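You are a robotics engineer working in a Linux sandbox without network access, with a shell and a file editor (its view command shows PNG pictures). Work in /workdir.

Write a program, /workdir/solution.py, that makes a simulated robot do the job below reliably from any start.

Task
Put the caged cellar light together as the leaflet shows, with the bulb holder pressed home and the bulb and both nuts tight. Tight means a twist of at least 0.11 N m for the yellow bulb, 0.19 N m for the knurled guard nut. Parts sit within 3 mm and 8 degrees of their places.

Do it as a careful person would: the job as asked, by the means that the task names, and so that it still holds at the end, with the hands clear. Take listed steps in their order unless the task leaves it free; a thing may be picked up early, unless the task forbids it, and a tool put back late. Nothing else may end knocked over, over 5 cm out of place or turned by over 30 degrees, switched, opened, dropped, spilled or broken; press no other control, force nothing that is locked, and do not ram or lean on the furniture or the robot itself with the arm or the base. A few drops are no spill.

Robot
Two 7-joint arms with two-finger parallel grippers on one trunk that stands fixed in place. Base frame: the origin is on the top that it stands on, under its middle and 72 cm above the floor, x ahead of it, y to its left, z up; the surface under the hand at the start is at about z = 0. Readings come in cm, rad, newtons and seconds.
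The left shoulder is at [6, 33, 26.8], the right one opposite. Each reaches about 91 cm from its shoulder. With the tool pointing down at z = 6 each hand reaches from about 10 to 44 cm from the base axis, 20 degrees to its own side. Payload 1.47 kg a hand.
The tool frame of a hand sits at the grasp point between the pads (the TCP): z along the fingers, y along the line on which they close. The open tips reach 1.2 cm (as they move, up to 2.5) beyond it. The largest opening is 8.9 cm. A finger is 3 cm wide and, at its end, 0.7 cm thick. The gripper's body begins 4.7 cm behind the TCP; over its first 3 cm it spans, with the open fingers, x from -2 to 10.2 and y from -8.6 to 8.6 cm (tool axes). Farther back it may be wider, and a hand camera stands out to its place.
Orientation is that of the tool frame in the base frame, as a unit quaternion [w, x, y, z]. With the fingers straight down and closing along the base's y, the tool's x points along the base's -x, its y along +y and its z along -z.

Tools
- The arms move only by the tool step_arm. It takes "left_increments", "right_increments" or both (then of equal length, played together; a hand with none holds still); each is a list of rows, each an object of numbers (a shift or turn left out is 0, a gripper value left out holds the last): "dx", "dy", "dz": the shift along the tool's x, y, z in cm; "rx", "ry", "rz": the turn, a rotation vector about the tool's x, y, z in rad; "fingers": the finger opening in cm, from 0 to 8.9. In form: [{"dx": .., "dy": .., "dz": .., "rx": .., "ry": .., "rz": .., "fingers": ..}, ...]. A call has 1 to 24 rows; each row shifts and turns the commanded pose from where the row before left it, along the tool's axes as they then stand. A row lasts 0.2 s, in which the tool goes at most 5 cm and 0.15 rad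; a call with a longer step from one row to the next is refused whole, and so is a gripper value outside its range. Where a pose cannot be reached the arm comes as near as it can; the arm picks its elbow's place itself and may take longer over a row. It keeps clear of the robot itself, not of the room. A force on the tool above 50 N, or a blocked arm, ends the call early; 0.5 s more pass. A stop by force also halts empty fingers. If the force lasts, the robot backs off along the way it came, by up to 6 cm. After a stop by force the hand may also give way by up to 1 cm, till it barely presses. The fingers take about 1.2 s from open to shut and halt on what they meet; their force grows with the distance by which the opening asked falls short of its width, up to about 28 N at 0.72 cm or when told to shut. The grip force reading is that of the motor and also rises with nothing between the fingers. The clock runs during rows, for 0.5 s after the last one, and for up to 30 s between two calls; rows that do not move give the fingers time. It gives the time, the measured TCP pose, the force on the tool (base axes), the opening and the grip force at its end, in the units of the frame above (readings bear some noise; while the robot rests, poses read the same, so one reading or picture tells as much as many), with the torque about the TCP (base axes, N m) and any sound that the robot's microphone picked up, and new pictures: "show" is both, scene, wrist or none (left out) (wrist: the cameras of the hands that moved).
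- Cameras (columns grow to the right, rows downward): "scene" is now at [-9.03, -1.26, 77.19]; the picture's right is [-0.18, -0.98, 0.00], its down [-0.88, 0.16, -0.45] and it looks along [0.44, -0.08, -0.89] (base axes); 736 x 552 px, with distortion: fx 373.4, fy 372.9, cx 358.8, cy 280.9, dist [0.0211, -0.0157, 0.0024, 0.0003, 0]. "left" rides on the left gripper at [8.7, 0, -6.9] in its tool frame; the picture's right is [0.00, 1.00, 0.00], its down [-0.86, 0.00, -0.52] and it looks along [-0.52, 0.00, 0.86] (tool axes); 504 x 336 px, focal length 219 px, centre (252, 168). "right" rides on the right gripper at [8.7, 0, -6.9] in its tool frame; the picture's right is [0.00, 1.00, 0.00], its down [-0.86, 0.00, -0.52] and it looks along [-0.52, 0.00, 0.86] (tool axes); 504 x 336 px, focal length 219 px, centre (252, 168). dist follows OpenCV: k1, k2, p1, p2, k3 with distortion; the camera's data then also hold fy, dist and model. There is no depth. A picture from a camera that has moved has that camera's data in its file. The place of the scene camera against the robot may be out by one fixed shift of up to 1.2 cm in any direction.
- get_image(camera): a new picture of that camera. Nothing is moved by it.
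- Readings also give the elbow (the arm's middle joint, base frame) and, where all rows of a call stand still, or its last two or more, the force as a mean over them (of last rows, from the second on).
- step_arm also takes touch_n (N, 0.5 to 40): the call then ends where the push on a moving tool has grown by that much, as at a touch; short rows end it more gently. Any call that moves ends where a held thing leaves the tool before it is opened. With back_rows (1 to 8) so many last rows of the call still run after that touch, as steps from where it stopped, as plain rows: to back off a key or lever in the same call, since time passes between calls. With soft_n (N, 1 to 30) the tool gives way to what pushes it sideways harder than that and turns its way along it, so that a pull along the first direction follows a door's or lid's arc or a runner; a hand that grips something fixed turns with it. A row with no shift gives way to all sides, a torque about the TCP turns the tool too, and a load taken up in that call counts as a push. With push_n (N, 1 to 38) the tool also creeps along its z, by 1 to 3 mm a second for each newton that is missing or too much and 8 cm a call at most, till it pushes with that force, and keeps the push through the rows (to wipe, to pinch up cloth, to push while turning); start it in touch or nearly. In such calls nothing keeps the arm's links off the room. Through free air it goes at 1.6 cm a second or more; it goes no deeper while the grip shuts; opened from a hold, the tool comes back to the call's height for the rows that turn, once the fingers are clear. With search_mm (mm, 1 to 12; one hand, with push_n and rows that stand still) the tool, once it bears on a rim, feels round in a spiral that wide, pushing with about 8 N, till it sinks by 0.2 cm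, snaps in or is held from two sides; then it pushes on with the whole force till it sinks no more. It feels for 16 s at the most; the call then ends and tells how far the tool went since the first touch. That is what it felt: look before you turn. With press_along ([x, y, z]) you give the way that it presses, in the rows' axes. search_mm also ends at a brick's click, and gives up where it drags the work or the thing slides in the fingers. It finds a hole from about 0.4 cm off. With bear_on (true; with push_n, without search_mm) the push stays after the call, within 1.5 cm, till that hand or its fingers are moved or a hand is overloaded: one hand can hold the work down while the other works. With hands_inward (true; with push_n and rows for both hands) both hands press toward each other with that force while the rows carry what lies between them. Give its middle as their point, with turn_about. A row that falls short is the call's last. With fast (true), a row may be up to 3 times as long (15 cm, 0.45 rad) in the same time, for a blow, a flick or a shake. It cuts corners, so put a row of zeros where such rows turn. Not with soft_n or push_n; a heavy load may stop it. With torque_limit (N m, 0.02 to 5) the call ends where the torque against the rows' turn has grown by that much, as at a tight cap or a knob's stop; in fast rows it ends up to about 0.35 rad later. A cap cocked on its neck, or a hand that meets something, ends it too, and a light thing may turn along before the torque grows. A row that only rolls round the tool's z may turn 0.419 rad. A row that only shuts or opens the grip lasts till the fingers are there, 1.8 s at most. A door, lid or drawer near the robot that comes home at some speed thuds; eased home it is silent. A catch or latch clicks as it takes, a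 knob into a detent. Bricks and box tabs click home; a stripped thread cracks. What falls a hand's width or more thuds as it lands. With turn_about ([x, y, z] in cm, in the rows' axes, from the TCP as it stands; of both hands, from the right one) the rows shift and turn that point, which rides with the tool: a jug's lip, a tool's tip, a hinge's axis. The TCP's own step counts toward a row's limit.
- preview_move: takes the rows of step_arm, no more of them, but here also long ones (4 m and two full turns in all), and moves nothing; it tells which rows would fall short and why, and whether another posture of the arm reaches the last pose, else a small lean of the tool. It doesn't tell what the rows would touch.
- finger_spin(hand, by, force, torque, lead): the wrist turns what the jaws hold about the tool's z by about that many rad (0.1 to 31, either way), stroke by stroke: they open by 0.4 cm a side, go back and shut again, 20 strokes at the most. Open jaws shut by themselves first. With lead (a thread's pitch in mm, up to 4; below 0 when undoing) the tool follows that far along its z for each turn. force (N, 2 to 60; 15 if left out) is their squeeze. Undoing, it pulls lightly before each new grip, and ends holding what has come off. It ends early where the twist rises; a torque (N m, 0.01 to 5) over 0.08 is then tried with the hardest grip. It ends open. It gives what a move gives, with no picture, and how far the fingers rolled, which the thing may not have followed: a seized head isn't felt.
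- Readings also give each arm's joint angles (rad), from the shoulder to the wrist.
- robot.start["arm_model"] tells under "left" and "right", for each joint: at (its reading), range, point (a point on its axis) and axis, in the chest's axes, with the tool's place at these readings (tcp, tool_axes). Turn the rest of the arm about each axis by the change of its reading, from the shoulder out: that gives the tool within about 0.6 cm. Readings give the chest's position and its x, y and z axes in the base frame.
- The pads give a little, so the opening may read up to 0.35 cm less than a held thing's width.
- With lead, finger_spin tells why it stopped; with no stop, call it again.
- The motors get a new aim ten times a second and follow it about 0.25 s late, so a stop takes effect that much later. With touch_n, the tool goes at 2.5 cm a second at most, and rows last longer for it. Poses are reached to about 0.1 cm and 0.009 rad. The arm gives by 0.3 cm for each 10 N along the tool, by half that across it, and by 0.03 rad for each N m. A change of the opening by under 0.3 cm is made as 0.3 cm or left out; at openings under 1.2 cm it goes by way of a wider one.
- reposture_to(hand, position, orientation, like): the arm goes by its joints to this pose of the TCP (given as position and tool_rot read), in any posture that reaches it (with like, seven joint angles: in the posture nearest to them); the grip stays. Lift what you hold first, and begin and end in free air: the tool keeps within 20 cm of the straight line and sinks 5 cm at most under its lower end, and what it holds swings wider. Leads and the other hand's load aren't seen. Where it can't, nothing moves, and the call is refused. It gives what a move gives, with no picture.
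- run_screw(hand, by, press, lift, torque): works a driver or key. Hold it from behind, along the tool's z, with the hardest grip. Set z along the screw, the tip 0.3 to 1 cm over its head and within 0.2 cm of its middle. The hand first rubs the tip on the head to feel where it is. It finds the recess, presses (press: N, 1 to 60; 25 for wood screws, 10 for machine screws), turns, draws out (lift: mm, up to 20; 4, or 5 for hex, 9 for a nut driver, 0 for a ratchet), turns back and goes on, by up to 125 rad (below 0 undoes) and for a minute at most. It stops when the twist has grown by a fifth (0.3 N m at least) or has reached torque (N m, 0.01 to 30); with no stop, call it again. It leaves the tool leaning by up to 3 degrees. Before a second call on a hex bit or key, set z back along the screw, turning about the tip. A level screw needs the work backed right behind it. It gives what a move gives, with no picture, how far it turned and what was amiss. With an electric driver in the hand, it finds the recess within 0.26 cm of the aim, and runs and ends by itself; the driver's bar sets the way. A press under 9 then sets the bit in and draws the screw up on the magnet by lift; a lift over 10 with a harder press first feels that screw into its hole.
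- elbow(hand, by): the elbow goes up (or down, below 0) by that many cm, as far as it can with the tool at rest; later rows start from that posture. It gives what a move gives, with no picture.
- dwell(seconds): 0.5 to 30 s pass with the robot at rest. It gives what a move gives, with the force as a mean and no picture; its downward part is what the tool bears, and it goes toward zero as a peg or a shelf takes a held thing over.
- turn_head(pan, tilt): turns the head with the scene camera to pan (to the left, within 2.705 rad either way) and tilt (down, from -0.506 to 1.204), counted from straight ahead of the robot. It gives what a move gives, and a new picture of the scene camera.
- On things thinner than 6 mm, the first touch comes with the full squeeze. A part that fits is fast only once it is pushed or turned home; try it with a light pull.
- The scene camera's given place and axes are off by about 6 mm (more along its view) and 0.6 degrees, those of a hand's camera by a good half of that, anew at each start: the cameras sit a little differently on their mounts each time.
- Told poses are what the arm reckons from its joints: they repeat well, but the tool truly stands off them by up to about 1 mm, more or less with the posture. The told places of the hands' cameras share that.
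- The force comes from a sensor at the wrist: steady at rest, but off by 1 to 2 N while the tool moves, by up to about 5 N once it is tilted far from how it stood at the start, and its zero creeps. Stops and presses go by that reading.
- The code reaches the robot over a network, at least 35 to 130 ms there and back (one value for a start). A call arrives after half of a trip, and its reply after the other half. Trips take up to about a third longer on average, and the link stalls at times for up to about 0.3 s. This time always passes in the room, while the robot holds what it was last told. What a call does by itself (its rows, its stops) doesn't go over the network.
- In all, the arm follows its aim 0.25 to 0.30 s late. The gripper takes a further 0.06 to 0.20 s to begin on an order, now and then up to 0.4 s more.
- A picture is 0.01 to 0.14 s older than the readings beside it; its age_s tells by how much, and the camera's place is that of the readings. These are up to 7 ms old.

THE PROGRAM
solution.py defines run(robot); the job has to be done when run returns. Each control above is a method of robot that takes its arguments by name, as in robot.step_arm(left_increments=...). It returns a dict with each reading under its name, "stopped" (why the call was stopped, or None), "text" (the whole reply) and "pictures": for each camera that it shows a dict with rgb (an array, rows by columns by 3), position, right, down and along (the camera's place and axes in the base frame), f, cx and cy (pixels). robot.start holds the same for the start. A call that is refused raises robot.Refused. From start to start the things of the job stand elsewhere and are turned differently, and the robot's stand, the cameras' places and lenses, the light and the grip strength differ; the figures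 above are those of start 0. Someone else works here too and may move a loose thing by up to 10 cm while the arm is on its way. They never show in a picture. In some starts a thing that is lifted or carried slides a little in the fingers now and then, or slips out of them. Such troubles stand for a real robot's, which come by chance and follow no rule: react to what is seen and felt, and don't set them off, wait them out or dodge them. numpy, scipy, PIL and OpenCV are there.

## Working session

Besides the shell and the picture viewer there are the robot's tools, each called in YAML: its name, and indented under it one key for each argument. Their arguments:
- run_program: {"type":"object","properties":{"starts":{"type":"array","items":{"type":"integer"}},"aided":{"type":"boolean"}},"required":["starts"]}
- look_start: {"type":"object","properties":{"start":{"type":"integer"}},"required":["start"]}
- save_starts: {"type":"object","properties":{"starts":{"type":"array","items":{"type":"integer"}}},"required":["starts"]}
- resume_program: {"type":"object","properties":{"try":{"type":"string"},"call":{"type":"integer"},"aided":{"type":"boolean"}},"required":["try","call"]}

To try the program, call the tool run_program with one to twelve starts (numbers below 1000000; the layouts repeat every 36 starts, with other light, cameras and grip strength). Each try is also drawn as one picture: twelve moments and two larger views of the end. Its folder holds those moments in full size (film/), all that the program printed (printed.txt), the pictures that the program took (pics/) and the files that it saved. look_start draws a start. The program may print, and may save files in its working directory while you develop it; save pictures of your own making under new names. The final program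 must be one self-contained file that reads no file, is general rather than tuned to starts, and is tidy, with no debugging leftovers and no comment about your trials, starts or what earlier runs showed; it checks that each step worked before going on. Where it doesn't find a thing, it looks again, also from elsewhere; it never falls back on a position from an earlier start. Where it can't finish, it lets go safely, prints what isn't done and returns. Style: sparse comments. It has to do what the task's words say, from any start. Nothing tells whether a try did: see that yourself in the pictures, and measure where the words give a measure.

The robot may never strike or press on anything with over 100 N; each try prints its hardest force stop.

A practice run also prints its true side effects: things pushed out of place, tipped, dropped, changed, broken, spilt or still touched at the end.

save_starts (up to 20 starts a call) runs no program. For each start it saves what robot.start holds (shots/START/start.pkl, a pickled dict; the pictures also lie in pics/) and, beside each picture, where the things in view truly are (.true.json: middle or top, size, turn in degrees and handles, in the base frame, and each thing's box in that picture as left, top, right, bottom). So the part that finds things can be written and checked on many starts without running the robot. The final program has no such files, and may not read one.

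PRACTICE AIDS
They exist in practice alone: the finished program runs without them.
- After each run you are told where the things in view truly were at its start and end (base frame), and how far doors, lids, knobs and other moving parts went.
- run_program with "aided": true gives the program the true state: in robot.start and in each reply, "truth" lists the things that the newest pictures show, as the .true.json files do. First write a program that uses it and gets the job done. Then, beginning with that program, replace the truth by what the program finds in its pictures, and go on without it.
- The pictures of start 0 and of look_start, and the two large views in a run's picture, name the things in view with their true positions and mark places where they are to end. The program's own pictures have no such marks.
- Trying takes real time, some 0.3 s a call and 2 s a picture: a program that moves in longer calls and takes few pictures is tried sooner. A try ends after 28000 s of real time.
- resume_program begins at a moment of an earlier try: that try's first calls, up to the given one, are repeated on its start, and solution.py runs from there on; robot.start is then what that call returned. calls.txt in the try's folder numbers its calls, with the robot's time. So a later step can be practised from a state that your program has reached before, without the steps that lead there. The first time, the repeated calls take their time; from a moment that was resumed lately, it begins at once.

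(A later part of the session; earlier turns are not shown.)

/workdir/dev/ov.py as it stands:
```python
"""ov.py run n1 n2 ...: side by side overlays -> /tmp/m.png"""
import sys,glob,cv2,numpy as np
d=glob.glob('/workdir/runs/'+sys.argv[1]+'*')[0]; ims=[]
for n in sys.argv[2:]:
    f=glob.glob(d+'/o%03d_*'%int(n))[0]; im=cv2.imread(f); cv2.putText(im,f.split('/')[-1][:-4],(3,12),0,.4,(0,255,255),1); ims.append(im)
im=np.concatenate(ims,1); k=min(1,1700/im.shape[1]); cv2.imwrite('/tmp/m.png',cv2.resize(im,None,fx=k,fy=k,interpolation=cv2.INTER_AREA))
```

run_program:
  starts: [72,100,94,89,85,76,88,96,104,81,90,98]

```text
start 72: the program ran to its end; ended at 1671 s after 972 calls; force stops 0; side effects: none; picture: runs/058_start72/film.png
truly, at the start (base frame, cm): copper collar middle [42.5, -24.0, 1.6], turned 64.0 degrees; globe gasket middle [26.2, 8.8, 2.3], turned -90.0 degrees; glass globe middle [12.1, -1.1, 3.1], turned 92.0 degrees; wire guard middle [41.1, 7.7, 7.7], turned -144.0 degrees; porcelain bulb holder middle [36.2, -31.0, 4.2], turned -90.0 degrees; yellow bulb middle [45.3, -32.8, 1.7], turned 125.0 degrees; knurled guard nut middle [21.8, -36.7, 2.0], turned -56.0 degrees; knurled guard nut middle [20.0, -22.3, 1.2], turned 94.0 degrees; light base middle [31.8, -16.0, 3.9], turned -90.0 degrees; light parts board middle [31.2, -16.0, 1.6], turned -90.0 degrees; projector lamp middle [34.8, 26.3, 4.6], turned -90.0 degrees; cellar light leaflet middle [63.3, -15.0, 13.3], turned -91.0 degrees; barrel holder middle [44.0, 26.3, 4.0], turned -90.0 degrees; knurled hood nut middle [26.5, 25.0, 1.8], turned -90.0 degrees
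truly, at the end (base frame, cm): copper collar middle [31.4, -15.9, 7.1], turned -133.0 degrees; globe gasket middle [31.3, -16.0, 4.4], turned -146.0 degrees; glass globe middle [31.3, -15.9, 10.3], turned -31.0 degrees; wire guard middle [31.3, -15.9, 11.8], turned -93.0 degrees; porcelain bulb holder middle [31.3, -16.0, 6.5], turned -93.0 degrees; yellow bulb middle [31.3, -16.0, 10.5], turned -86.0 degrees; knurled guard nut middle [31.7, -8.8, 6.4], turned -160.0 degrees; knurled guard nut middle [30.9, -23.2, 6.4], turned 60.0 degrees; lamp hood middle [42.5, 80.5, 5.0], turned -90.0 degrees; projector base middle [29.3, 56.8, 5.9], turned -90.0 degrees; projector leaflet middle [63.3, 54.0, 13.3], turned -90.0 degrees
calls 972 cpu 158 troubles 1

start 100: the program ran to its end; ended at 1455 s after 792 calls; force stops 0; side effects: cl nut1 on the floor; picture: runs/058_start100/film.png
truly, at the start (base frame, cm): copper collar middle [39.8, -17.9, 0.8], turned -156.0 degrees; globe gasket middle [21.2, 18.8, 2.3], turned -90.0 degrees; glass globe middle [7.7, 7.8, 3.1], turned -88.0 degrees; wire guard middle [38.2, 16.2, 7.4], turned 96.0 degrees; porcelain bulb holder middle [31.2, -21.0, 4.2], turned -90.0 degrees; yellow bulb middle [14.3, -24.6, 2.3], turned -177.0 degrees; knurled guard nut middle [40.6, -24.4, 0.8], turned 7.0 degrees; cellar light leaflet middle [56.7, -7.5, 13.3], turned -86.0 degrees; light base middle [26.8, -6.0, 3.9], turned -90.0 degrees; light parts board middle [26.2, -6.0, 1.6], turned -90.0 degrees
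truly, at the end (base frame, cm): copper collar middle [26.3, -6.1, 7.1], turned 170.0 degrees; globe gasket middle [26.2, -6.2, 4.5], turned -27.0 degrees; glass globe middle [26.2, -6.1, 10.3], turned -135.0 degrees; wire guard middle [26.3, -6.1, 11.8], turned 87.0 degrees; porcelain bulb holder middle [26.3, -6.1, 6.5], turned -93.0 degrees; yellow bulb middle [26.2, -6.1, 10.5], turned -175.0 degrees; knurled guard nut middle [40.6, -24.4, 0.8], turned 7.0 degrees; knurled guard nut middle [30.3, -42.9, -70.0], turned 96.0 degrees; light parts board middle [26.2, -6.0, 1.6], turned -90.0 degrees; projector leaflet middle [58.4, 64.0, 13.3], turned -90.0 degrees; light base middle [26.9, -6.2, 3.9], turned -93.0 degrees; projector base middle [24.3, 66.7, 5.9], turned -90.0 degrees; lamp hood middle [37.5, 90.5, 5.0], turned -90.0 degrees; lens barrel middle [39.7, 44.6, 3.6], turned -90.0 degrees; slide carrier middle [32.0, 44.3, 3.3], turned 0.0 degrees; fan wheel middle [26.5, 45.3, 2.2], turned -90.0 degrees
EXC ~^^^^^^
  File "solution.py", line 2402, in g
    if s.failures>=LIMIT: raise Abort('too many failures')
                          ^^^^^^^^^^^^^^^^^^^^^^^^^^^^^^^^
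<run_path>.Abort: too many failures

calls 792 cpu 315 troubles 10

start 94: the program ran to its end; ended at 1534 s after 900 calls; force stops 0; side effects: none; picture: runs/058_start94/film.png
truly, at the start (base frame, cm): copper collar middle [39.4, -28.2, 0.8], turned 90.0 degrees; globe gasket middle [21.2, 18.8, 2.3], turned -90.0 degrees; glass globe middle [8.0, 7.8, 3.1], turned -75.0 degrees; wire guard middle [37.7, 18.2, 7.6], turned -165.0 degrees; porcelain bulb holder middle [31.2, -21.0, 4.2], turned -90.0 degrees; yellow bulb middle [12.4, -7.0, 1.8], turned 101.0 degrees; knurled guard nut middle [34.2, -38.0, 0.8], turned -21.0 degrees; knurled guard nut middle [11.4, -18.2, 0.8], turned 26.0 degrees; cellar light leaflet middle [57.8, -5.6, 13.3], turned -88.0 degrees; light base middle [26.8, -6.0, 3.9], turned -90.0 degrees; light parts board middle [26.2, -6.0, 1.6], turned -90.0 degrees
truly, at the end (base frame, cm): copper collar middle [25.9, -5.6, 7.1], turned -168.0 degrees; globe gasket middle [25.9, -5.7, 4.4], turned -31.0 degrees; glass globe middle [25.8, -5.6, 10.3], turned -136.0 degrees; wire guard middle [25.9, -5.6, 11.8], turned 87.0 degrees; porcelain bulb holder middle [25.9, -5.6, 6.5], turned -92.0 degrees; yellow bulb middle [25.9, -5.6, 10.5], turned -119.0 degrees; knurled guard nut middle [25.6, -12.9, 6.5], turned 90.0 degrees; knurled guard nut middle [26.3, 1.5, 6.4], turned -137.0 degrees; projector leaflet middle [58.4, 64.0, 13.3], turned -90.0 degrees; lamp hood middle [37.5, 90.5, 5.0], turned -90.0 degrees; lens barrel middle [39.7, 44.6, 3.6], turned -90.0 degrees; slide carrier middle [32.0, 44.3, 3.3], turned 0.0 degrees; fan wheel middle [26.5, 45.3, 2.2], turned -90.0 degrees
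calls 900 cpu 130 troubles 0

start 89: the program ran to its end; ended at 1533 s after 877 calls; force stops 0; side effects: none; picture: runs/058_start89/film.png
truly, at the start (base frame, cm): copper collar middle [34.6, 6.3, 2.0], turned 144.0 degrees; globe gasket middle [26.2, 13.8, 2.3], turned -90.0 degrees; glass globe middle [12.3, 1.1, 3.1], turned 81.0 degrees; wire guard middle [40.3, 18.3, 7.4], turned 175.0 degrees; porcelain bulb holder middle [36.2, -26.0, 4.2], turned -90.0 degrees; yellow bulb middle [22.3, -8.6, 2.9], turned -29.0 degrees; knurled guard nut middle [25.9, -22.6, 2.0], turned 43.0 degrees; cellar light leaflet middle [56.7, -15.2, 13.3], turned -79.0 degrees; light base middle [31.8, -11.0, 3.9], turned -90.0 degrees; light parts board middle [31.2, -11.0, 1.6], turned -90.0 degrees; barrel holder middle [44.0, 31.3, 4.0], turned -90.0 degrees
truly, at the end (base frame, cm): copper collar middle [31.1, -10.9, 7.1], turned 125.0 degrees; globe gasket middle [31.0, -10.9, 4.4], turned -84.0 degrees; glass globe middle [31.0, -10.8, 10.3], turned 38.0 degrees; wire guard middle [31.0, -10.8, 11.8], turned 86.0 degrees; porcelain bulb holder middle [31.0, -10.9, 6.5], turned -93.0 degrees; yellow bulb middle [31.0, -10.9, 10.5], turned -7.0 degrees; knurled guard nut middle [31.4, -3.7, 6.4], turned 161.0 degrees; knurled guard nut middle [30.6, -18.1, 6.4], turned -1.0 degrees; lamp hood middle [42.5, 85.5, 5.0], turned -90.0 degrees; projector base middle [29.3, 61.7, 5.9], turned -90.0 degrees; projector leaflet middle [63.4, 59.0, 13.3], turned -90.0 degrees
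calls 877 cpu 132 troubles 1

start 85: the program ran to its end; ended at 1453 s after 840 calls; force stops 0; side effects: none; picture: runs/058_start85/film.png
truly, at the start (base frame, cm): copper collar middle [17.8, -18.9, 0.8], turned -53.0 degrees; globe gasket middle [26.2, 13.8, 2.3], turned -90.0 degrees; glass globe middle [16.9, 6.5, 5.6], turned 13.0 degrees; wire guard middle [42.6, 16.8, 7.3], turned -56.0 degrees; porcelain bulb holder middle [36.2, -26.0, 4.2], turned -90.0 degrees; yellow bulb middle [19.6, -34.9, 2.3], turned -128.0 degrees; knurled guard nut middle [44.0, -35.5, 0.8], turned 137.0 degrees; knurled guard nut middle [29.8, -40.0, 2.0], turned -36.0 degrees; cellar light leaflet middle [57.0, -17.3, 13.3], turned -90.0 degrees; light base middle [31.8, -11.0, 3.9], turned -90.0 degrees; light parts board middle [31.2, -11.0, 1.6], turned -90.0 degrees; barrel holder middle [44.0, 31.3, 4.0], turned -90.0 degrees; projector lamp middle [34.8, 31.3, 4.6], turned -90.0 degrees
truly, at the end (base frame, cm): copper collar middle [30.8, -10.4, 7.1], turned -73.0 degrees; globe gasket middle [30.7, -10.5, 4.4], turned -78.0 degrees; glass globe middle [30.7, -10.4, 10.3], turned -5.0 degrees; wire guard middle [30.7, -10.4, 11.8], turned -93.0 degrees; porcelain bulb holder middle [30.8, -10.5, 6.5], turned -92.0 degrees; yellow bulb middle [30.8, -10.5, 10.5], turned -95.0 degrees; knurled guard nut middle [30.5, -17.7, 6.4], turned -53.0 degrees; knurled guard nut middle [31.1, -3.3, 6.4], turned -85.0 degrees; lamp hood middle [42.5, 85.5, 5.0], turned -90.0 degrees; projector base middle [29.3, 61.7, 5.9], turned -90.0 degrees; steel-framed lens middle [29.5, 85.4, 3.7], turned -90.0 degrees; projector leaflet middle [63.4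, 59.0, 13.3], turned -90.0 degrees; colour slide middle [29.5, 88.5, 3.7], turned -90.0 degrees
calls 840 cpu 128 troubles 2

start 76: the program ran to its end; ended at 1611 s after 946 calls; force stops 0; side effects: none; picture: runs/058_start76/film.png
truly, at the start (base frame, cm): globe gasket middle [26.2, 3.8, 2.3], turned -90.0 degrees; glass globe middle [16.8, 6.3, 5.6], turned -16.0 degrees; wire guard middle [37.7, 0.8, 7.7], turned 76.0 degrees; porcelain bulb holder middle [36.2, -36.0, 4.2], turned -90.0 degrees; yellow bulb middle [31.7, -47.1, 3.0], turned -55.0 degrees; knurled guard nut middle [20.2, -18.9, 1.1], turned -152.0 degrees; cellar light leaflet middle [54.9, -31.2, 13.3], turned -87.0 degrees; light base middle [31.8, -21.0, 3.9], turned -90.0 degrees; barrel holder middle [44.0, 21.3, 4.0], turned -90.0 degrees; projector lamp middle [34.8, 21.3, 4.6], turned -90.0 degrees; light parts board middle [31.2, -21.0, 1.6], turned -90.0 degrees; knurled hood nut middle [26.5, 20.0, 1.8], turned -90.0 degrees; projector parts board middle [36.0, 25.8, 1.4], turned -90.0 degrees; knurled hood nut middle [26.5, 25.6, 1.8], turned -90.0 degrees; slide carrier middle [37.0, 29.3, 3.3], turned 0.0 degrees; lens barrel middle [44.7, 29.6, 3.6], turned -90.0 degrees
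truly, at the end (base frame, cm): copper collar middle [31.2, -20.9, 7.1], turned 1.0 degrees; globe gasket middle [31.1, -20.9, 4.4], turned 123.0 degrees; glass globe middle [31.1, -20.8, 10.3], turned -61.0 degrees; wire guard middle [31.1, -20.8, 11.8], turned 87.0 degrees; porcelain bulb holder middle [31.2, -20.9, 6.5], turned -93.0 degrees; yellow bulb middle [31.2, -20.9, 10.5], turned 2.0 degrees; knurled guard nut middle [31.5, -13.7, 6.4], turned 163.0 degrees; knurled guard nut middle [30.8, -28.1, 6.4], turned 151.0 degrees; lamp hood middle [42.5, 75.5, 5.0], turned -90.0 degrees; projector base middle [29.3, 51.7, 5.9], turned -90.0 degrees; projector leaflet middle [63.4, 49.0, 13.3], turned -90.0 degrees
calls 946 cpu 158 troubles 3

start 88: the program ran to its end; ended at 1488 s after 886 calls; force stops 0; side effects: none; picture: runs/058_start88/film.png
truly, at the start (base frame, cm): copper collar middle [14.1, -1.5, 1.4], turned 175.0 degrees; globe gasket middle [21.2, 18.8, 2.3], turned -90.0 degrees; glass globe middle [39.9, -4.4, 6.2], turned -150.0 degrees; wire guard middle [38.1, 12.9, 7.5], turned 41.0 degrees; porcelain bulb holder middle [31.2, -21.0, 4.2], turned -90.0 degrees; yellow bulb middle [16.5, -35.0, 2.8], turned -132.0 degrees; knurled guard nut middle [18.9, -18.3, 2.0], turned 119.0 degrees; knurled guard nut middle [40.9, -29.7, 0.8], turned 67.0 degrees; cellar light leaflet middle [57.6, -7.0, 13.3], turned -91.0 degrees; light base middle [26.8, -6.0, 3.9], turned -90.0 degrees; light parts board middle [26.2, -6.0, 1.6], turned -90.0 degrees; barrel holder middle [39.0, 36.3, 4.0], turned -90.0 degrees; projector lamp middle [29.8, 36.3, 4.6], turned -90.0 degrees
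truly, at the end (base frame, cm): copper collar middle [26.0, -6.1, 7.1], turned -59.0 degrees; globe gasket middle [26.0, -6.1, 4.4], turned -91.0 degrees; glass globe middle [26.0, -6.1, 10.3], turned -137.0 degrees; wire guard middle [26.0, -6.1, 11.8], turned 87.0 degrees; porcelain bulb holder middle [26.0, -6.1, 6.5], turned -93.0 degrees; yellow bulb middle [26.0, -6.1, 10.5], turned 170.0 degrees; knurled guard nut middle [26.4, 1.0, 6.4], turned -35.0 degrees; knurled guard nut middle [25.7, -13.3, 6.4], turned -43.0 degrees; projector leaflet middle [58.4, 64.0, 13.3], turned -90.0 degrees; projector base middle [24.3, 66.7, 5.9], turned -90.0 degrees; lamp hood middle [37.5, 90.5, 5.0], turned -90.0 degrees; lens barrel middle [39.7, 44.6, 3.6], turned -90.0 degrees; slide carrier middle [32.0, 44.3, 3.3], turned 0.0 degrees; fan wheel middle [26.5, 45.3, 2.2], turned -90.0 degrees
calls 886 cpu 133 troubles 0

start 96: the program ran to its end; ended at 1674 s after 943 calls; force stops 0; side effects: none; picture: runs/058_start96/film.png
truly, at the start (base frame, cm): copper collar middle [17.7, -7.5, 2.0], turned 86.0 degrees; globe gasket middle [21.2, 18.8, 2.3], turned -90.0 degrees; glass globe middle [21.2, 9.0, 6.8], turned -90.0 degrees; wire guard middle [37.8, 17.6, 7.5], turned 176.0 degrees; porcelain bulb holder middle [31.2, -21.0, 4.2], turned -90.0 degrees; yellow bulb middle [35.7, -13.9, 3.0], turned 93.0 degrees; knurled guard nut middle [39.2, -1.3, 0.8], turned 75.0 degrees; knurled guard nut middle [11.6, -3.7, 0.8], turned -60.0 degrees; cellar light leaflet middle [57.0, -10.1, 13.3], turned -89.0 degrees; barrel holder middle [39.0, 36.3, 4.0], turned -90.0 degrees; light base middle [26.8, -6.0, 3.9], turned -90.0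 degrees; projector lamp middle [29.8, 36.3, 4.6], turned -90.0 degrees; light parts board middle [26.2, -6.0, 1.6], turned -90.0 degrees; lens barrel middle [39.7, 44.6, 3.6], turned -90.0 degrees; projector parts board middle [31.0, 40.8, 1.4], turned -90.0 degrees; knurled hood nut middle [21.5, 35.0, 1.8], turned -90.0 degrees
truly, at the end (base frame, cm): copper collar middle [26.2, -5.7, 7.1], turned 67.0 degrees; glass globe middle [26.1, -5.8, 10.3], turned -108.0 degrees; wire guard middle [26.1, -5.7, 11.8], turned 86.0 degrees; porcelain bulb holder middle [26.1, -5.7, 6.5], turned -94.0 degrees; yellow bulb middle [26.1, -5.7, 10.5], turned -166.0 degrees; knurled guard nut middle [25.7, -12.9, 6.4], turned -2.0 degrees; knurled guard nut middle [26.5, 1.4, 6.4], turned 135.0 degrees; projector leaflet middle [58.4, 64.0, 13.3], turned -90.0 degrees; projector base middle [24.3, 66.7, 5.9], turned -90.0 degrees; lamp hood middle [37.5, 90.5, 5.0], turned -90.0 degrees; lens barrel middle [39.7, 44.6, 3.6], turned -90.0 degrees; slide carrier middle [32.0, 44.3, 3.3], turned 0.0 degrees; fan wheel middle [26.5, 45.3, 2.2], turned -90.0 degrees
calls 943 cpu 179 troubles 3

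start 104: the program ran to its end; ended at 1557 s after 929 calls; force stops 0; side effects: none; picture: runs/058_start104/film.png
truly, at the start (base frame, cm): copper collar middle [27.6, 6.2, 2.0], turned -13.0 degrees; globe gasket middle [26.2, 13.8, 2.3], turned -90.0 degrees; glass globe middle [17.3, -7.5, 6.2], turned -108.0 degrees; wire guard middle [43.4, 10.8, 7.3], turned 91.0 degrees; porcelain bulb holder middle [36.2, -26.0, 4.2], turned -90.0 degrees; knurled guard nut middle [43.3, -23.6, 0.8], turned -41.0 degrees; knurled guard nut middle [18.6, -18.4, 0.8], turned 49.0 degrees; cellar light leaflet middle [63.1, -8.0, 13.3], turned -91.0 degrees; light base middle [31.8, -11.0, 3.9], turned -90.0 degrees; barrel holder middle [44.0, 31.3, 4.0], turned -90.0 degrees; light parts board middle [31.2, -11.0, 1.6], turned -90.0 degrees; projector lamp middle [34.8, 31.3, 4.6], turned -90.0 degrees; lens barrel middle [44.7, 39.6, 3.6], turned -90.0 degrees
truly, at the end (base frame, cm): copper collar middle [31.1, -10.9, 7.1], turned -29.0 degrees; globe gasket middle [31.0, -10.9, 4.4], turned -98.0 degrees; glass globe middle [31.0, -10.9, 10.3], turned 175.0 degrees; wire guard middle [31.0, -10.8, 11.8], turned 87.0 degrees; porcelain bulb holder middle [31.0, -10.9, 6.5], turned -92.0 degrees; yellow bulb middle [31.0, -10.9, 10.5], turned 139.0 degrees; knurled guard nut middle [30.8, -18.1, 6.4], turned 171.0 degrees; knurled guard nut middle [31.3, -3.7, 6.4], turned 116.0 degrees; lamp hood middle [42.5, 85.5, 5.0], turned -90.0 degrees; projector base middle [29.3, 61.7, 5.9], turned -90.0 degrees; projector leaflet middle [63.4, 59.0, 13.3], turned -90.0 degrees
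calls 929 cpu 141 troubles 2

start 81: the program ran to its end; ended at 1483 s after 905 calls; force stops 0; side effects: none; picture: runs/058_start81/film.png
truly, at the start (base frame, cm): copper collar middle [45.9, -28.6, 0.8], turned -105.0 degrees; globe gasket middle [26.2, 13.8, 2.3], turned -90.0 degrees; glass globe middle [22.2, 4.2, 6.8], turned -28.0 degrees; wire guard middle [18.0, -16.5, 7.2], turned 90.0 degrees; porcelain bulb holder middle [36.2, -26.0, 4.2], turned -90.0 degrees; yellow bulb middle [28.2, -37.1, 3.0], turned 168.0 degrees; knurled guard nut middle [30.0, -42.3, 0.8], turned 14.0 degrees; cellar light leaflet middle [62.4, -16.7, 13.3], turned -93.0 degrees; light base middle [31.8, -11.0, 3.9], turned -90.0 degrees; light parts board middle [31.2, -11.0, 1.6], turned -90.0 degrees; barrel holder middle [44.0, 31.3, 4.0], turned -90.0 degrees; projector lamp middle [34.8, 31.3, 4.6], turned -90.0 degrees
truly, at the end (base frame, cm): copper collar middle [31.2, -10.9, 7.1], turned -76.0 degrees; globe gasket middle [31.2, -11.0, 4.4], turned -147.0 degrees; glass globe middle [31.2, -10.9, 10.3], turned -47.0 degrees; wire guard middle [31.2, -10.9, 11.8], turned 88.0 degrees; porcelain bulb holder middle [31.2, -10.9, 6.5], turned -92.0 degrees; yellow bulb middle [31.2, -10.9, 10.5], turned 76.0 degrees; knurled guard nut middle [31.5, -3.8, 6.4], turned 21.0 degrees; knurled guard nut middle [31.0, -18.2, 6.4], turned -126.0 degrees; projector base middle [29.3, 61.7, 5.9], turned -90.0 degrees; projector leaflet middle [63.4, 59.0, 13.3], turned -90.0 degrees
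calls 905 cpu 158 troubles 1

start 90: the program ran to its end; ended at 1576 s after 920 calls; force stops 0; side effects: none; picture: runs/058_start90/film.png
truly, at the start (base frame, cm): copper collar middle [19.4, -11.6, 1.5], turned -148.0 degrees; globe gasket middle [26.2, 13.8, 2.3], turned -90.0 degrees; glass globe middle [12.2, -1.4, 3.1], turned 82.0 degrees; wire guard middle [40.8, 9.7, 7.7], turned -133.0 degrees; porcelain bulb holder middle [36.2, -26.0, 4.2], turned -90.0 degrees; yellow bulb middle [42.8, -40.1, 2.3], turned -46.0 degrees; knurled guard nut middle [22.0, -28.9, 2.0], turned -109.0 degrees; knurled guard nut middle [17.4, -21.6, 0.8], turned 163.0 degrees; cellar light leaflet middle [61.6, -18.5, 13.3], turned -89.0 degrees; light base middle [31.8, -11.0, 3.9], turned -90.0 degrees; light parts board middle [31.2, -11.0, 1.6], turned -90.0 degrees; barrel holder middle [44.0, 31.3, 4.0], turned -90.0 degrees; projector lamp middle [34.8, 31.3, 4.6], turned -90.0 degrees
truly, at the end (base frame, cm): copper collar middle [31.5, -11.0, 7.1], turned -117.0 degrees; globe gasket middle [31.4, -11.1, 4.4], turned -102.0 degrees; glass globe middle [31.5, -11.0, 10.3], turned 118.0 degrees; wire guard middle [31.4, -11.0, 11.8], turned -93.0 degrees; porcelain bulb holder middle [31.5, -11.0, 6.5], turned -93.0 degrees; yellow bulb middle [31.5, -11.0, 10.5], turned 138.0 degrees; knurled guard nut middle [31.9, -3.9, 6.4], turned -173.0 degrees; knurled guard nut middle [31.1, -18.2, 6.4], turned 157.0 degrees; lamp hood middle [42.5, 85.5, 5.0], turned -90.0 degrees; projector base middle [29.3, 61.8, 5.9], turned -90.0 degrees; projector leaflet middle [63.3, 59.0, 13.3], turned -90.0 degrees
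calls 920 cpu 149 troubles 2

start 98: the program ran to its end; ended at 524 s after 255 calls; force stops 0; side effects: none; picture: runs/058_start98/film.png
truly, at the start (base frame, cm): copper collar middle [39.3, -5.0, 0.8], turned 161.0 degrees; globe gasket middle [21.2, 18.8, 2.3], turned -90.0 degrees; glass globe middle [11.7, 12.0, 5.6], turned 98.0 degrees; wire guard middle [33.2, 18.3, 7.7], turned 89.0 degrees; porcelain bulb holder middle [31.2, -21.0, 4.2], turned -90.0 degrees; yellow bulb middle [39.8, -28.1, 1.7], turned 81.0 degrees; knurled guard nut middle [15.1, -11.2, 1.0], turned -54.0 degrees; knurled guard nut middle [21.1, -21.6, 2.0], turned 31.0 degrees; light base middle [26.8, -6.0, 3.9], turned -90.0 degrees; cellar light leaflet middle [56.4, -1.3, 13.3], turned -85.0 degrees; light parts board middle [26.2, -6.0, 1.6], turned -90.0 degrees
truly, at the end (base frame, cm): copper collar middle [26.5, -6.0, 7.1], turned 116.0 degrees; globe gasket middle [21.2, 18.7, 2.3], turned -90.0 degrees; glass globe middle [11.7, 12.0, 5.6], turned 98.0 degrees; wire guard middle [33.3, 18.2, 7.7], turned 89.0 degrees; porcelain bulb holder middle [26.4, -6.0, 6.5], turned -89.0 degrees; yellow bulb middle [7.2, 6.6, 1.8], turned 97.0 degrees; knurled guard nut middle [15.1, -11.2, 1.0], turned -55.0 degrees; knurled guard nut middle [21.2, -21.7, 2.0], turned 31.0 degrees; light base middle [27.0, -6.0, 3.9], turned -89.0 degrees; light parts board middle [26.3, -6.1, 1.6], turned -90.0 degrees; knurled hood nut middle [21.5, 35.0, 1.8], turned -90.0 degrees; projector lamp middle [29.8, 36.3, 4.6], turned -90.0 degrees; knurled hood nut middle [21.5, 40.6, 1.8], turned -90.0 degrees; barrel holder middle [39.0, 36.3, 4.0], turned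 -90.0 degrees; cellar light leaflet middle [56.4, -1.3, 13.3], turned -85.0 degrees; projector parts board middle [31.0, 40.8, 1.4], turned -90.0 degrees
EXC ~^^^^^^
  File "solution.py", line 2402, in g
    if s.failures>=LIMIT: raise Abort('too many failures')
                          ^^^^^^^^^^^^^^^^^^^^^^^^^^^^^^^^
<run_path>.Abort: too many failures

calls 255 cpu 199 troubles 14
```

```bash
cd /workdir; grep -n "TROUBLE\|PLAN\|LOCATED\|NUDGE\|SNAP" runs/058_start100/log.txt | sed -n '/SNAP guard/,$p' | cut -c1-170; echo; grep -n "TROUBLE\|PLAN\|LOCATED\|NUDGE\|SNAP" runs/058_start98/log.txt | cut -c1-170; echo; grep "TROUBLE" runs/058_start{72,89,85,76,96,104,81,90}/log.txt | cut -c10-130
```

```text
473:SNAP guard call 481
483:LOCATED left nut [ 22.17 -38.38   0.  ] tilt 0.0 yaw 0.0 like 0.61 o040 cpu 141
484:PLAN left nut right cost 4.6 gap 0.0 tilts 30 30 final cpu 144
497:TROUBLE the left nut has left the hand
539:TROUBLE the left nut is not to be found
576:TROUBLE the left nut is not to be found
625:TROUBLE the left nut is not to be found
646:TROUBLE the left nut is not to be found
721:TROUBLE the left nut is not to be found
751:LOCATED left nut [ 18.68 -41.58   0.99] tilt 85.9 yaw 85.9 like 0.31 o056 cpu 298
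752:PLAN left nut right cost 5.9 gap 0.0 tilts 60 0 hold 1 rest [30.75 17.1   2.38] tilt 90.0 yaw -90.0 cpu 315
759:TROUBLE the left nut is no longer where it was

32:SNAP explored call 20
40:LOCATED bulb holder [ 31.17 -20.87   3.2 ] tilt 0.0 yaw 0.1 like 0.47 o001 cpu 38
41:PLAN bulb holder right cost 1.0 gap 0.0 tilts 0 0 final cpu 38
74:SNAP bulb holder call 65
83:LOCATED collar [39.31 -4.93 -0.  ] tilt 0.0 yaw -0.0 like 0.60 o005 cpu 42
84:PLAN collar right cost 1.1 gap 0.0 tilts 0 0 final cpu 43
113:SNAP collar call 107
123:LOCATED bulb [ 36.83 -25.33   1.1 ] tilt 82.9 yaw -46.3 like 0.54 o009 cpu 49
124:PLAN bulb right cost 3.2 gap 0.0 tilts 38 45 final cpu 51
162:TROUBLE the fingers did not close on the bulb
168:TROUBLE the bulb does not get tight
206:LOCATED bulb [11.03  6.9   1.08] tilt 79.6 yaw -179.7 like 0.56 o015 cpu 70
207:TROUBLE no hand can take the bulb as it lies
208:TROUBLE no hand gets at the bulb
217:LOCATED bulb [11.08  6.83  1.26] tilt 80.7 yaw -177.4 like 0.55 o016 cpu 92
218:TROUBLE no hand can take the bulb as it lies
219:TROUBLE no hand gets at the bulb
228:LOCATED bulb [11.09  6.87  1.21] tilt 80.7 yaw -176.1 like 0.56 o017 cpu 112
229:TROUBLE no hand can take the bulb as it lies
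230:TROUBLE no hand gets at the bulb
239:LOCATED bulb [11.15  6.84  1.28] tilt 80.5 yaw -176.2 like 0.54 o018 cpu 134
240:TROUBLE no hand can take the bulb as it lies
241:TROUBLE no hand gets at the bulb
250:LOCATED bulb [11.07  6.84  1.28] tilt 81.0 yaw -176.0 like 0.54 o019 cpu 157
251:TROUBLE no hand can take the bulb as it lies
252:TROUBLE no hand gets at the bulb
261:LOCATED bulb [11.08  6.91  1.13] tilt 79.8 yaw -175.9 like 0.55 o020 cpu 178
262:TROUBLE no hand can take the bulb as it lies
263:TROUBLE no hand gets at the bulb

start72/log.txt:TROUBLE the hand did not come round the right nut
start89/log.txt:TROUBLE the hand did not come round the collar
start85/log.txt:TROUBLE reposture_to was refused: it found no way there; nothing moved
start85/log.txt:TROUBLE reposture_to was refused: it found no way there; nothing moved
start76/log.txt:TROUBLE no hand can take the bulb as it lies
start76/log.txt:TROUBLE the left nut has left the hand
start76/log.txt:TROUBLE the left nut has left the hand
start96/log.txt:TROUBLE no hand can take the right nut as it lies
start96/log.txt:TROUBLE no hand gets at the right nut
start96/log.txt:TROUBLE the right nut is no longer where it was
start104/log.txt:TROUBLE reposture_to was refused: it found no way there; nothing moved
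start104/log.txt:TROUBLE the hand did not come round the right nut
start81/log.txt:TROUBLE no hand can take the right nut as it lies
start90/log.txt:TROUBLE the left nut has left the hand
start90/log.txt:TROUBLE the left nut has left the hand
```

```bash
cd /workdir && sed -n 123,172p runs/058_start98/log.txt | cut -c1-200; echo; sed -n 483,500p runs/058_start100/log.txt | cut -c1-200; for s in 76 90; do grep -B8 -A3 "left the hand" runs/058_start$s/log.txt | cut -c1-170;  grep "LOCATED left nut" runs/058_start$s/log.txt; done; python dev/ov.py 058_start98 10 11 12 13 14
```

```text
LOCATED bulb [ 36.83 -25.33   1.1 ] tilt 82.9 yaw -46.3 like 0.54 o009 cpu 49
PLAN bulb right cost 3.2 gap 0.0 tilts 38 45 final cpu 51
  #119 t227 repost r   [ 42.43 -23.62  18.62] F [ 0.2  0.7 -0.4] Tz 0.000 w 6.28 
  #120 t228 step_a r 1  [ 42.42 -23.6   18.6 ] F [ 0.2  0.7 -0.2] Tz 0.000 w 5.76 
  #121 t229 repost r   [ 40.89 -27.31  23.89] F [-0.1  0.2  0. ] Tz 0.020 w 5.76 
  #122 t230 repost r   [ 41.63 -29.75  19.14] F [0.1 0.6 0.4] Tz 0.040 w 5.76 
  #123 t232 repost r   [ 41.59 -29.71   9.13] F [0.2 0.6 0. ] Tz 0.050 w 5.76 
  #125 t234 step_a r 9 {'touch_n': 6} [ 41.71 -29.75   4.36] F [0.4 0.6 0.3] Tz 0.060 w 5.76 
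  #126 t236 step_a r 4 {'touch_n': 5} [ 41.63 -29.77   3.15] F [-0.1  0.7 -0.1] Tz 0.030 w 5.76 
STAYS bulb 0.5 True 0.29 
  #128 t238 step_a r 1  [ 41.64 -29.79   3.18] F [0.  0.8 0.5] Tz 0.040 w 4.08 
  #129 t239 step_a r 4 {'touch_n': 12} [ 41.66 -29.75   5.16] F [ 0.2  0.6 -0.3] Tz 0.040 w 4.08 
  #130 t241 step_a r 5  [ 41.68 -29.72   9.15] F [ 0.2  0.7 -0.5] Tz 0.040 w 4.08 
  #131 t242 repost r   [ 41.71 -29.71  21.71] F [ 0.   0.5 -0.1] Tz 0.020 w 4.08 
  #132 t244 repost r   [ 36.51 -16.51  28.42] F [ 0.3  0.3 -0.2] Tz 0.020 w 4.08 
  #133 t247 repost r   [27.41 -6.61 22.75] F [0.  0.6 0. ] Tz 0.050 w 4.08 
  #134 t248 repost r   [27.42 -6.59 17.71] F [ 0.3  0.9 -0.5] Tz 0.090 w 4.08 
  #135 t251 repost l   [45.93 19.29 35.07] F [-0.6  0.2  0.3] Tz 0.030 w 8.88 
  #136 t252 repost l   [40.95  6.35 22.07] F [-0.1  0.7  0.7] Tz 0.040 w 8.88 
SIGHT bulb rel [-0.48  0.3   4.85] tilt 1.0 yaw 150.2 grip [-3.   -0.01  5.5 ] 45.8 like [0.28 0.1 ] base [26.39 -6.07  0.03] 1.2 [0.35 0.37] o010
  #139 t255 step_a r 5 {'touch_n': 6} [27.99 -6.92 14.98] F [ 0.2  0.5 -0.2] Tz 0.050 w 4.08 
SIGHT bulb rel [ 0.04 -0.04  2.19] tilt 0.2 yaw 150.2 grip [-3.   -0.02  5.39] 45.8 like [0.29 0.06] base [26.42 -6.06  0.03] 1.3 [0.36 0.36] o011
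  #142 t257 step_a r 1 {'touch_n': 6} [27.98 -6.91 15.01] F [ 0.1  0.5 -0.1] Tz 0.050 w 4.08 
  #143 t259 step_a r 6 {'touch_n': 6} [27.91 -6.89 13.16] F [-1.2  0.8  1.1] Tz 0.040 w 4.08 
  #144 t260 step_a r 5 {'touch_n': 6} [28.04 -6.84 12.86] F [-1.7  1.5  6.1] Tz 0.020 w 4.08 
  #145 t261 step_a r 1  [28.01 -6.82 12.86] F [-1.1  1.   1.6] Tz 0.030 w 4.08 
  #146 t262 step_a r 1  [28.05 -6.84 12.85] F [0.1 0.4 0.2] Tz 0.030 w 4.84 
  #147 t264 step_a r 1  [28.05 -6.84 12.85] F [-0.1  0.5  0.1] Tz 0.030 w 5.83 
  #148 t265 step_a r 4 {'touch_n': 8} [28.05 -6.82 14.35] F [0.  0.4 0. ] Tz 0.020 w 5.83 
  #149 t266 step_a r 3  [28.07 -6.83 17.06] F [ 0.   0.6 -0.1] Tz 0.050 w 5.83 
SEAT bulb [ 0.26 -0.12 -0.19] tilt 1.2 yaw 1.3 like 0.26 2 True base [26.43 -6.06  0.03] 1.3 o012
  #152 t270 repost l   [54.72 24.26 44.27] F [-2.1  1.1  0. ] Tz 0.170 w 8.88 
  #153 t273 repost l   [38.45 68.86 37.61] F [-0.3 -0.4  0.3] Tz -0.010 w 8.88 
STROKES bulb right 120 tilt 0 [26.42 -6.06 13.64] cpu 55
  #154 t275 repost r   [28.09 -6.83 19.47] F [0.  0.7 0. ] Tz 0.050 w 5.83 
  #155 t276 repost r   [26.84 -9.23 24.71] F [0.2 0.5 0.1] Tz 0.020 w 5.83 
  #156 t278 repost r   [26.43 -6.08 19.62] F [0.1 0.5 0.3] Tz 0.010 w 5.83 
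  #157 t282 step_a r 16 {'touch_n': 6} [26.43 -6.06 13.53] F [0.2 0.5 0.3] Tz 0.000 w 5.83 
  #158 t283 step_a r 1  [26.61 -5.84 14.24] F [ 0.9 -0.2 12.5] Tz -0.040 w 2.64 
TROUBLE the fingers did not close on the bulb
  #159 t286 step_a r 1  [26.63 -5.79 14.15] F [-0.1  0.6  0.6] Tz 0.000 w 5.76 
  #160 t288 step_a r 10  [26.52 -6.03 19.53] F [ 0.1  0.6 -0.2] Tz 0.000 w 5.76 
  #161 t294 repost r   [ 32.59 -11.24  22.61] F [0.2 0.4 0.2] Tz 0.020 w 5.76 
  #163 t296 repost r   [32.53 -0.84 22.61] F [ 0.2  0.6 -0.1] Tz 0.030 w 5.76 
SEAT bulb [-0.04  0.03 -0.63] tilt 0.6 yaw 1.6 like 0.14 2 False base [26.5  -5.86  0.03] 1.6 o013
TROUBLE the bulb does not get tight
  #165 t298 repost r   [ 32.63 -11.    23.14] F [0.3 0.3 0.1] Tz 0.030 w 5.76 
  #167 t301 repost r   [32.62 -0.7  23.11] F [ 0.   0.3 -0.1] Tz 0.010 w 5.76 
SEAT bulb [-0.03  0.04 -0.64] tilt 1.2 yaw 1.6 like 0.14 2 False base [26.51 -5.84  0.03] 1.6 o014
  #169 t305 repost r   [29.36 -8.53 20.57] F [ 0.   0.6 -0.1] Tz 0.020 w 5.76 

LOCATED left nut [ 22.17 -38.38   0.  ] tilt 0.0 yaw 0.0 like 0.61 o040 cpu 141
PLAN left nut right cost 4.6 gap 0.0 tilts 30 30 final cpu 144
  #493 t839 repost r   [ 22.11 -45.21  19.58] F [-0.1 -0.4 -0.2] Tz -0.020 w 7.56 
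  #494 t841 step_a r 1  [ 22.12 -45.2   19.57] F [ 0.1 -0.5 -0.1] Tz 0.000 w 3.96 
  #495 t844 repost r   [ 22.21 -38.58  19.18] F [-0.1 -0.6 -0.4] Tz -0.030 w 3.96 
  #496 t845 repost r   [ 22.23 -38.57   9.2 ] F [ 0.  -0.6 -0.1] Tz -0.030 w 3.96 
  #498 t848 step_a r 8 {'touch_n': 6} [ 22.22 -38.55   4.35] F [-0.1 -0.6 -0.3] Tz -0.030 w 3.96 
  #499 t850 step_a r 5 {'touch_n': 5} [ 22.19 -38.58   3.14] F [-0.2 -0.5 -0.1] Tz -0.040 w 3.96 
STAYS left nut 0.5 True 0.37 
  #501 t851 step_a r 1  [ 22.18 -38.57   3.13] F [-0.1 -0.4 -0.2] Tz -0.030 w 2.38 
  #502 t853 step_a r 5 {'touch_n': 12} [ 22.21 -38.55   5.16] F [ 0.  -0.3 -0.8] Tz -0.030 w 2.38 
  #503 t854 step_a r 5  [ 22.2  -38.58   9.22] F [ 0.2 -0.5 -0.6] Tz -0.020 w 2.38 
  #504 t856 repost r   [ 22.18 -38.6   19.17] F [-0.1 -0.4 -0.6] Tz -0.030 w 2.38 
  #505 t857 repost r   [ 30.52 -30.73  22.82] F [-0.3  7.8 -1.1] Tz 0.350 w 0.0 STOP stopped (right hand): the held thing left the tool heard: thud
TROUBLE the left nut has left the hand
  #506 t860 repost r   [ 33.37 -33.11  20.61] F [ 0.  -0.2 -0.2] Tz -0.010 w 0.0  heard: thud
  #508 t863 repost r   [ 33.39 -28.06  20.58] F [ 0.2 -0.1 -0.2] Tz -0.020 w 0.0 
search left nut 13 [ 38.95 -41.53   1.  ] tilt 91.3 yaw -93.1 0.36
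  #397 t720 repost r   [ 18.67 -48.79  18.91] F [-0.4 -1.1 -0.5] Tz -0.030 w 3.79 
  #398 t721 repost r   [ 18.71 -48.81   8.97] F [-0.3 -1.  -0.4] Tz -0.020 w 3.79 
  #400 t724 step_a r 9 {'touch_n': 6} [ 18.7  -48.77   4.1 ] F [-0.2 -1.1 -0.5] Tz -0.030 w 3.79 
  #401 t725 step_a r 4 {'touch_n': 5} [ 18.69 -48.8    2.91] F [-0.3 -0.8 -0.3] Tz -0.020 w 3.79 
STAYS left nut 0.5 True 0.35 
  #403 t727 step_a r 1  [ 18.71 -48.81   2.92] F [-0.2 -0.9 -0.1] Tz -0.020 w 2.35 
  #404 t728 step_a r 4 {'touch_n': 12} [ 18.67 -48.78   4.9 ] F [-0.3 -0.8 -1. ] Tz -0.030 w 2.35 
  #405 t730 step_a r 5  [ 18.67 -48.77   8.67] F [-0.4 -1.  -0.7] Tz -0.040 w 0.0 STOP stopped in row 5 (right hand): the held thing left the tool
TROUBLE the left nut has left the hand
  #406 t731 repost r   [ 18.69 -48.82  21.25] F [-0.4 -1.3 -0.7] Tz -0.050 w 0.0 
  #407 t732 repost r   [ 21.75 -49.91  20.63] F [-0.5 -0.2 -0.2] Tz -0.010 w 0.0 
  #409 t734 repost r   [ 17.42 -52.41  20.6 ] F [-0.3  0.3  0. ] Tz -0.030 w 0.0 
--
  #422 t756 repost r   [ 15.95 -54.89  21.95] F [0.6 1.5 0.5] Tz -0.050 w 4.0 
  #423 t760 repost r   [ 17.85 -48.45  19.16] F [-0.2 -0.8 -0.5] Tz -0.020 w 4.0 
  #424 t761 repost r   [ 17.84 -48.42   9.18] F [-0.1 -1.  -0.2] Tz -0.020 w 4.0 
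  #426 t764 step_a r 8 {'touch_n': 6} [ 17.83 -48.38   4.4 ] F [-0.2 -0.9 -0.4] Tz -0.020 w 4.0 
  #427 t765 step_a r 5 {'touch_n': 5} [ 17.81 -48.32   3.18] F [-0.1 -0.8 -0.3] Tz -0.010 w 4.0 
STAYS left nut 0.5 True 0.41 
  #429 t767 step_a r 1  [ 17.81 -48.31   3.18] F [-0.1 -0.8 -0.2] Tz -0.020 w 2.4 
  #430 t769 step_a r 5 {'touch_n': 12} [ 17.87 -48.4    5.22] F [-0.1 -0.9 -0.6] Tz -0.020 w 0.0 STOP stopped in row 5 (right hand): the held thing left the tool
TROUBLE the left nut has left the hand
  #431 t770 repost r   [ 17.92 -48.34  20.25] F [-0.2 -0.7 -0.8] Tz -0.020 w 0.0 
  #432 t772 repost r   [ 17.62 -52.48  20.64] F [-0.1 -0.1 -0.3] Tz -0.020 w 0.0 
  #434 t775 repost r   [ 21.94 -49.99  20.63] F [-0.5 -0.5 -0.4] Tz -0.010 w 0.0 
LOCATED left nut [ 18.15 -48.68   0.  ] tilt 0.0 yaw -0.0 like 0.59 o032 cpu 114
LOCATED left nut [ 18.16 -48.64  -0.  ] tilt 0.0 yaw 0.0 like 0.53 o033 cpu 123
LOCATED left nut [ 18.58 -48.19   0.58] tilt 46.2 yaw 63.3 like 0.54 o034 cpu 130
  #412 t726 repost l   [ 25.89 -27.35  20.13] F [-0.1  0.9  0. ] Tz 0.050 w 3.8 
  #413 t727 repost l   [ 22.57 -28.66  10.15] F [-0.1  1.  -0.1] Tz 0.030 w 3.8 
  #415 t730 step_a l 9 {'touch_n': 6} [ 22.59 -28.71   5.28] F [-0.2  1.1  0.3] Tz 0.040 w 3.8 
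  #416 t732 step_a l 5 {'touch_n': 5} [ 22.6  -28.66   4.09] F [-0.3  1.1  0.1] Tz 0.030 w 3.8 
STAYS left nut 0.5 True 0.33 
  #418 t733 step_a l 1  [ 22.6  -28.66   4.07] F [-0.3  1.1  0.2] Tz 0.030 w 2.36 
  #419 t735 step_a l 5 {'touch_n': 12} [ 22.56 -28.64   6.09] F [-0.1  1.  -0.3] Tz 0.040 w 2.36 
  #420 t736 step_a l 5  [ 22.6  -28.67  10.08] F [-0.2  1.2  0. ] Tz 0.060 w 0.0 STOP stopped in row 5 (left hand): the held thing left the tool
TROUBLE the left nut has left the hand
  #421 t738 repost l   [ 25.89 -27.24  20.1 ] F [0.  0.9 0.4] Tz 0.020 w 0.0 
  #422 t740 repost l   [61.2  21.62 36.06] F [-0.2  1.2  0. ] Tz 0.020 w 0.0 
  #423 t743 repost l   [38.36 68.98 37.54] F [-0.3  1.   0.1] Tz 0.000 w 0.0 
--
  #443 t784 step_a r 9 {'touch_n': 6} [ 20.04 -29.82   3.94] F [-0.9  0.3 -1.3] Tz 0.050 w 3.99 
  #444 t785 step_a r 5 {'touch_n': 5} [ 20.1  -29.89   2.77] F [-0.9  0.5 -1.3] Tz 0.070 w 3.99 
STAYS left nut 0.5 True 0.38 
  #446 t787 step_a r 1  [ 20.1  -29.89   2.77] F [-1.   0.5 -0.9] Tz 0.050 w 2.36 
  #447 t788 step_a r 5 {'touch_n': 12} [ 20.02 -29.85   4.72] F [-1.1  0.4 -1.8] Tz 0.040 w 2.36 
  #448 t790 step_a r 5  [ 20.01 -29.86   8.67] F [-1.   0.2 -1.8] Tz 0.030 w 2.36 
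  #449 t792 repost r   [ 20.06 -29.85  21.17] F [-0.9  0.3 -1.9] Tz 0.050 w 2.36 
  #450 t794 repost r   [ 21.32 -37.07  20.87] F [-1.2  0.5 -1.5] Tz 0.030 w 0.0 STOP stopped (right hand): the held thing left the tool heard: thud
TROUBLE the left nut has left the hand
  #451 t797 repost r   [ 22.31 -40.28  24.58] F [-1.5  0.1 -1.4] Tz -0.100 w 0.0 
  #452 t798 repost r   [ 23.31 -46.73  21.62] F [-1.3  0.1 -0.7] Tz -0.090 w 0.0 
  #454 t801 repost r   [ 31.45 -34.06  21.64] F [-0.4  0.1 -0.7] Tz 0.030 w 0.0 
LOCATED left nut [ 22.16 -28.97   1.2 ] tilt 0.0 yaw 0.0 like 0.52 o034 cpu 100
LOCATED left nut [ 18.85 -29.96   1.5 ] tilt 180.0 yaw -180.0 like 0.51 o035 cpu 109
LOCATED left nut [ 19.81 -31.78  -0.  ] tilt 0.0 yaw -0.0 like 0.58 o036 cpu 124
```

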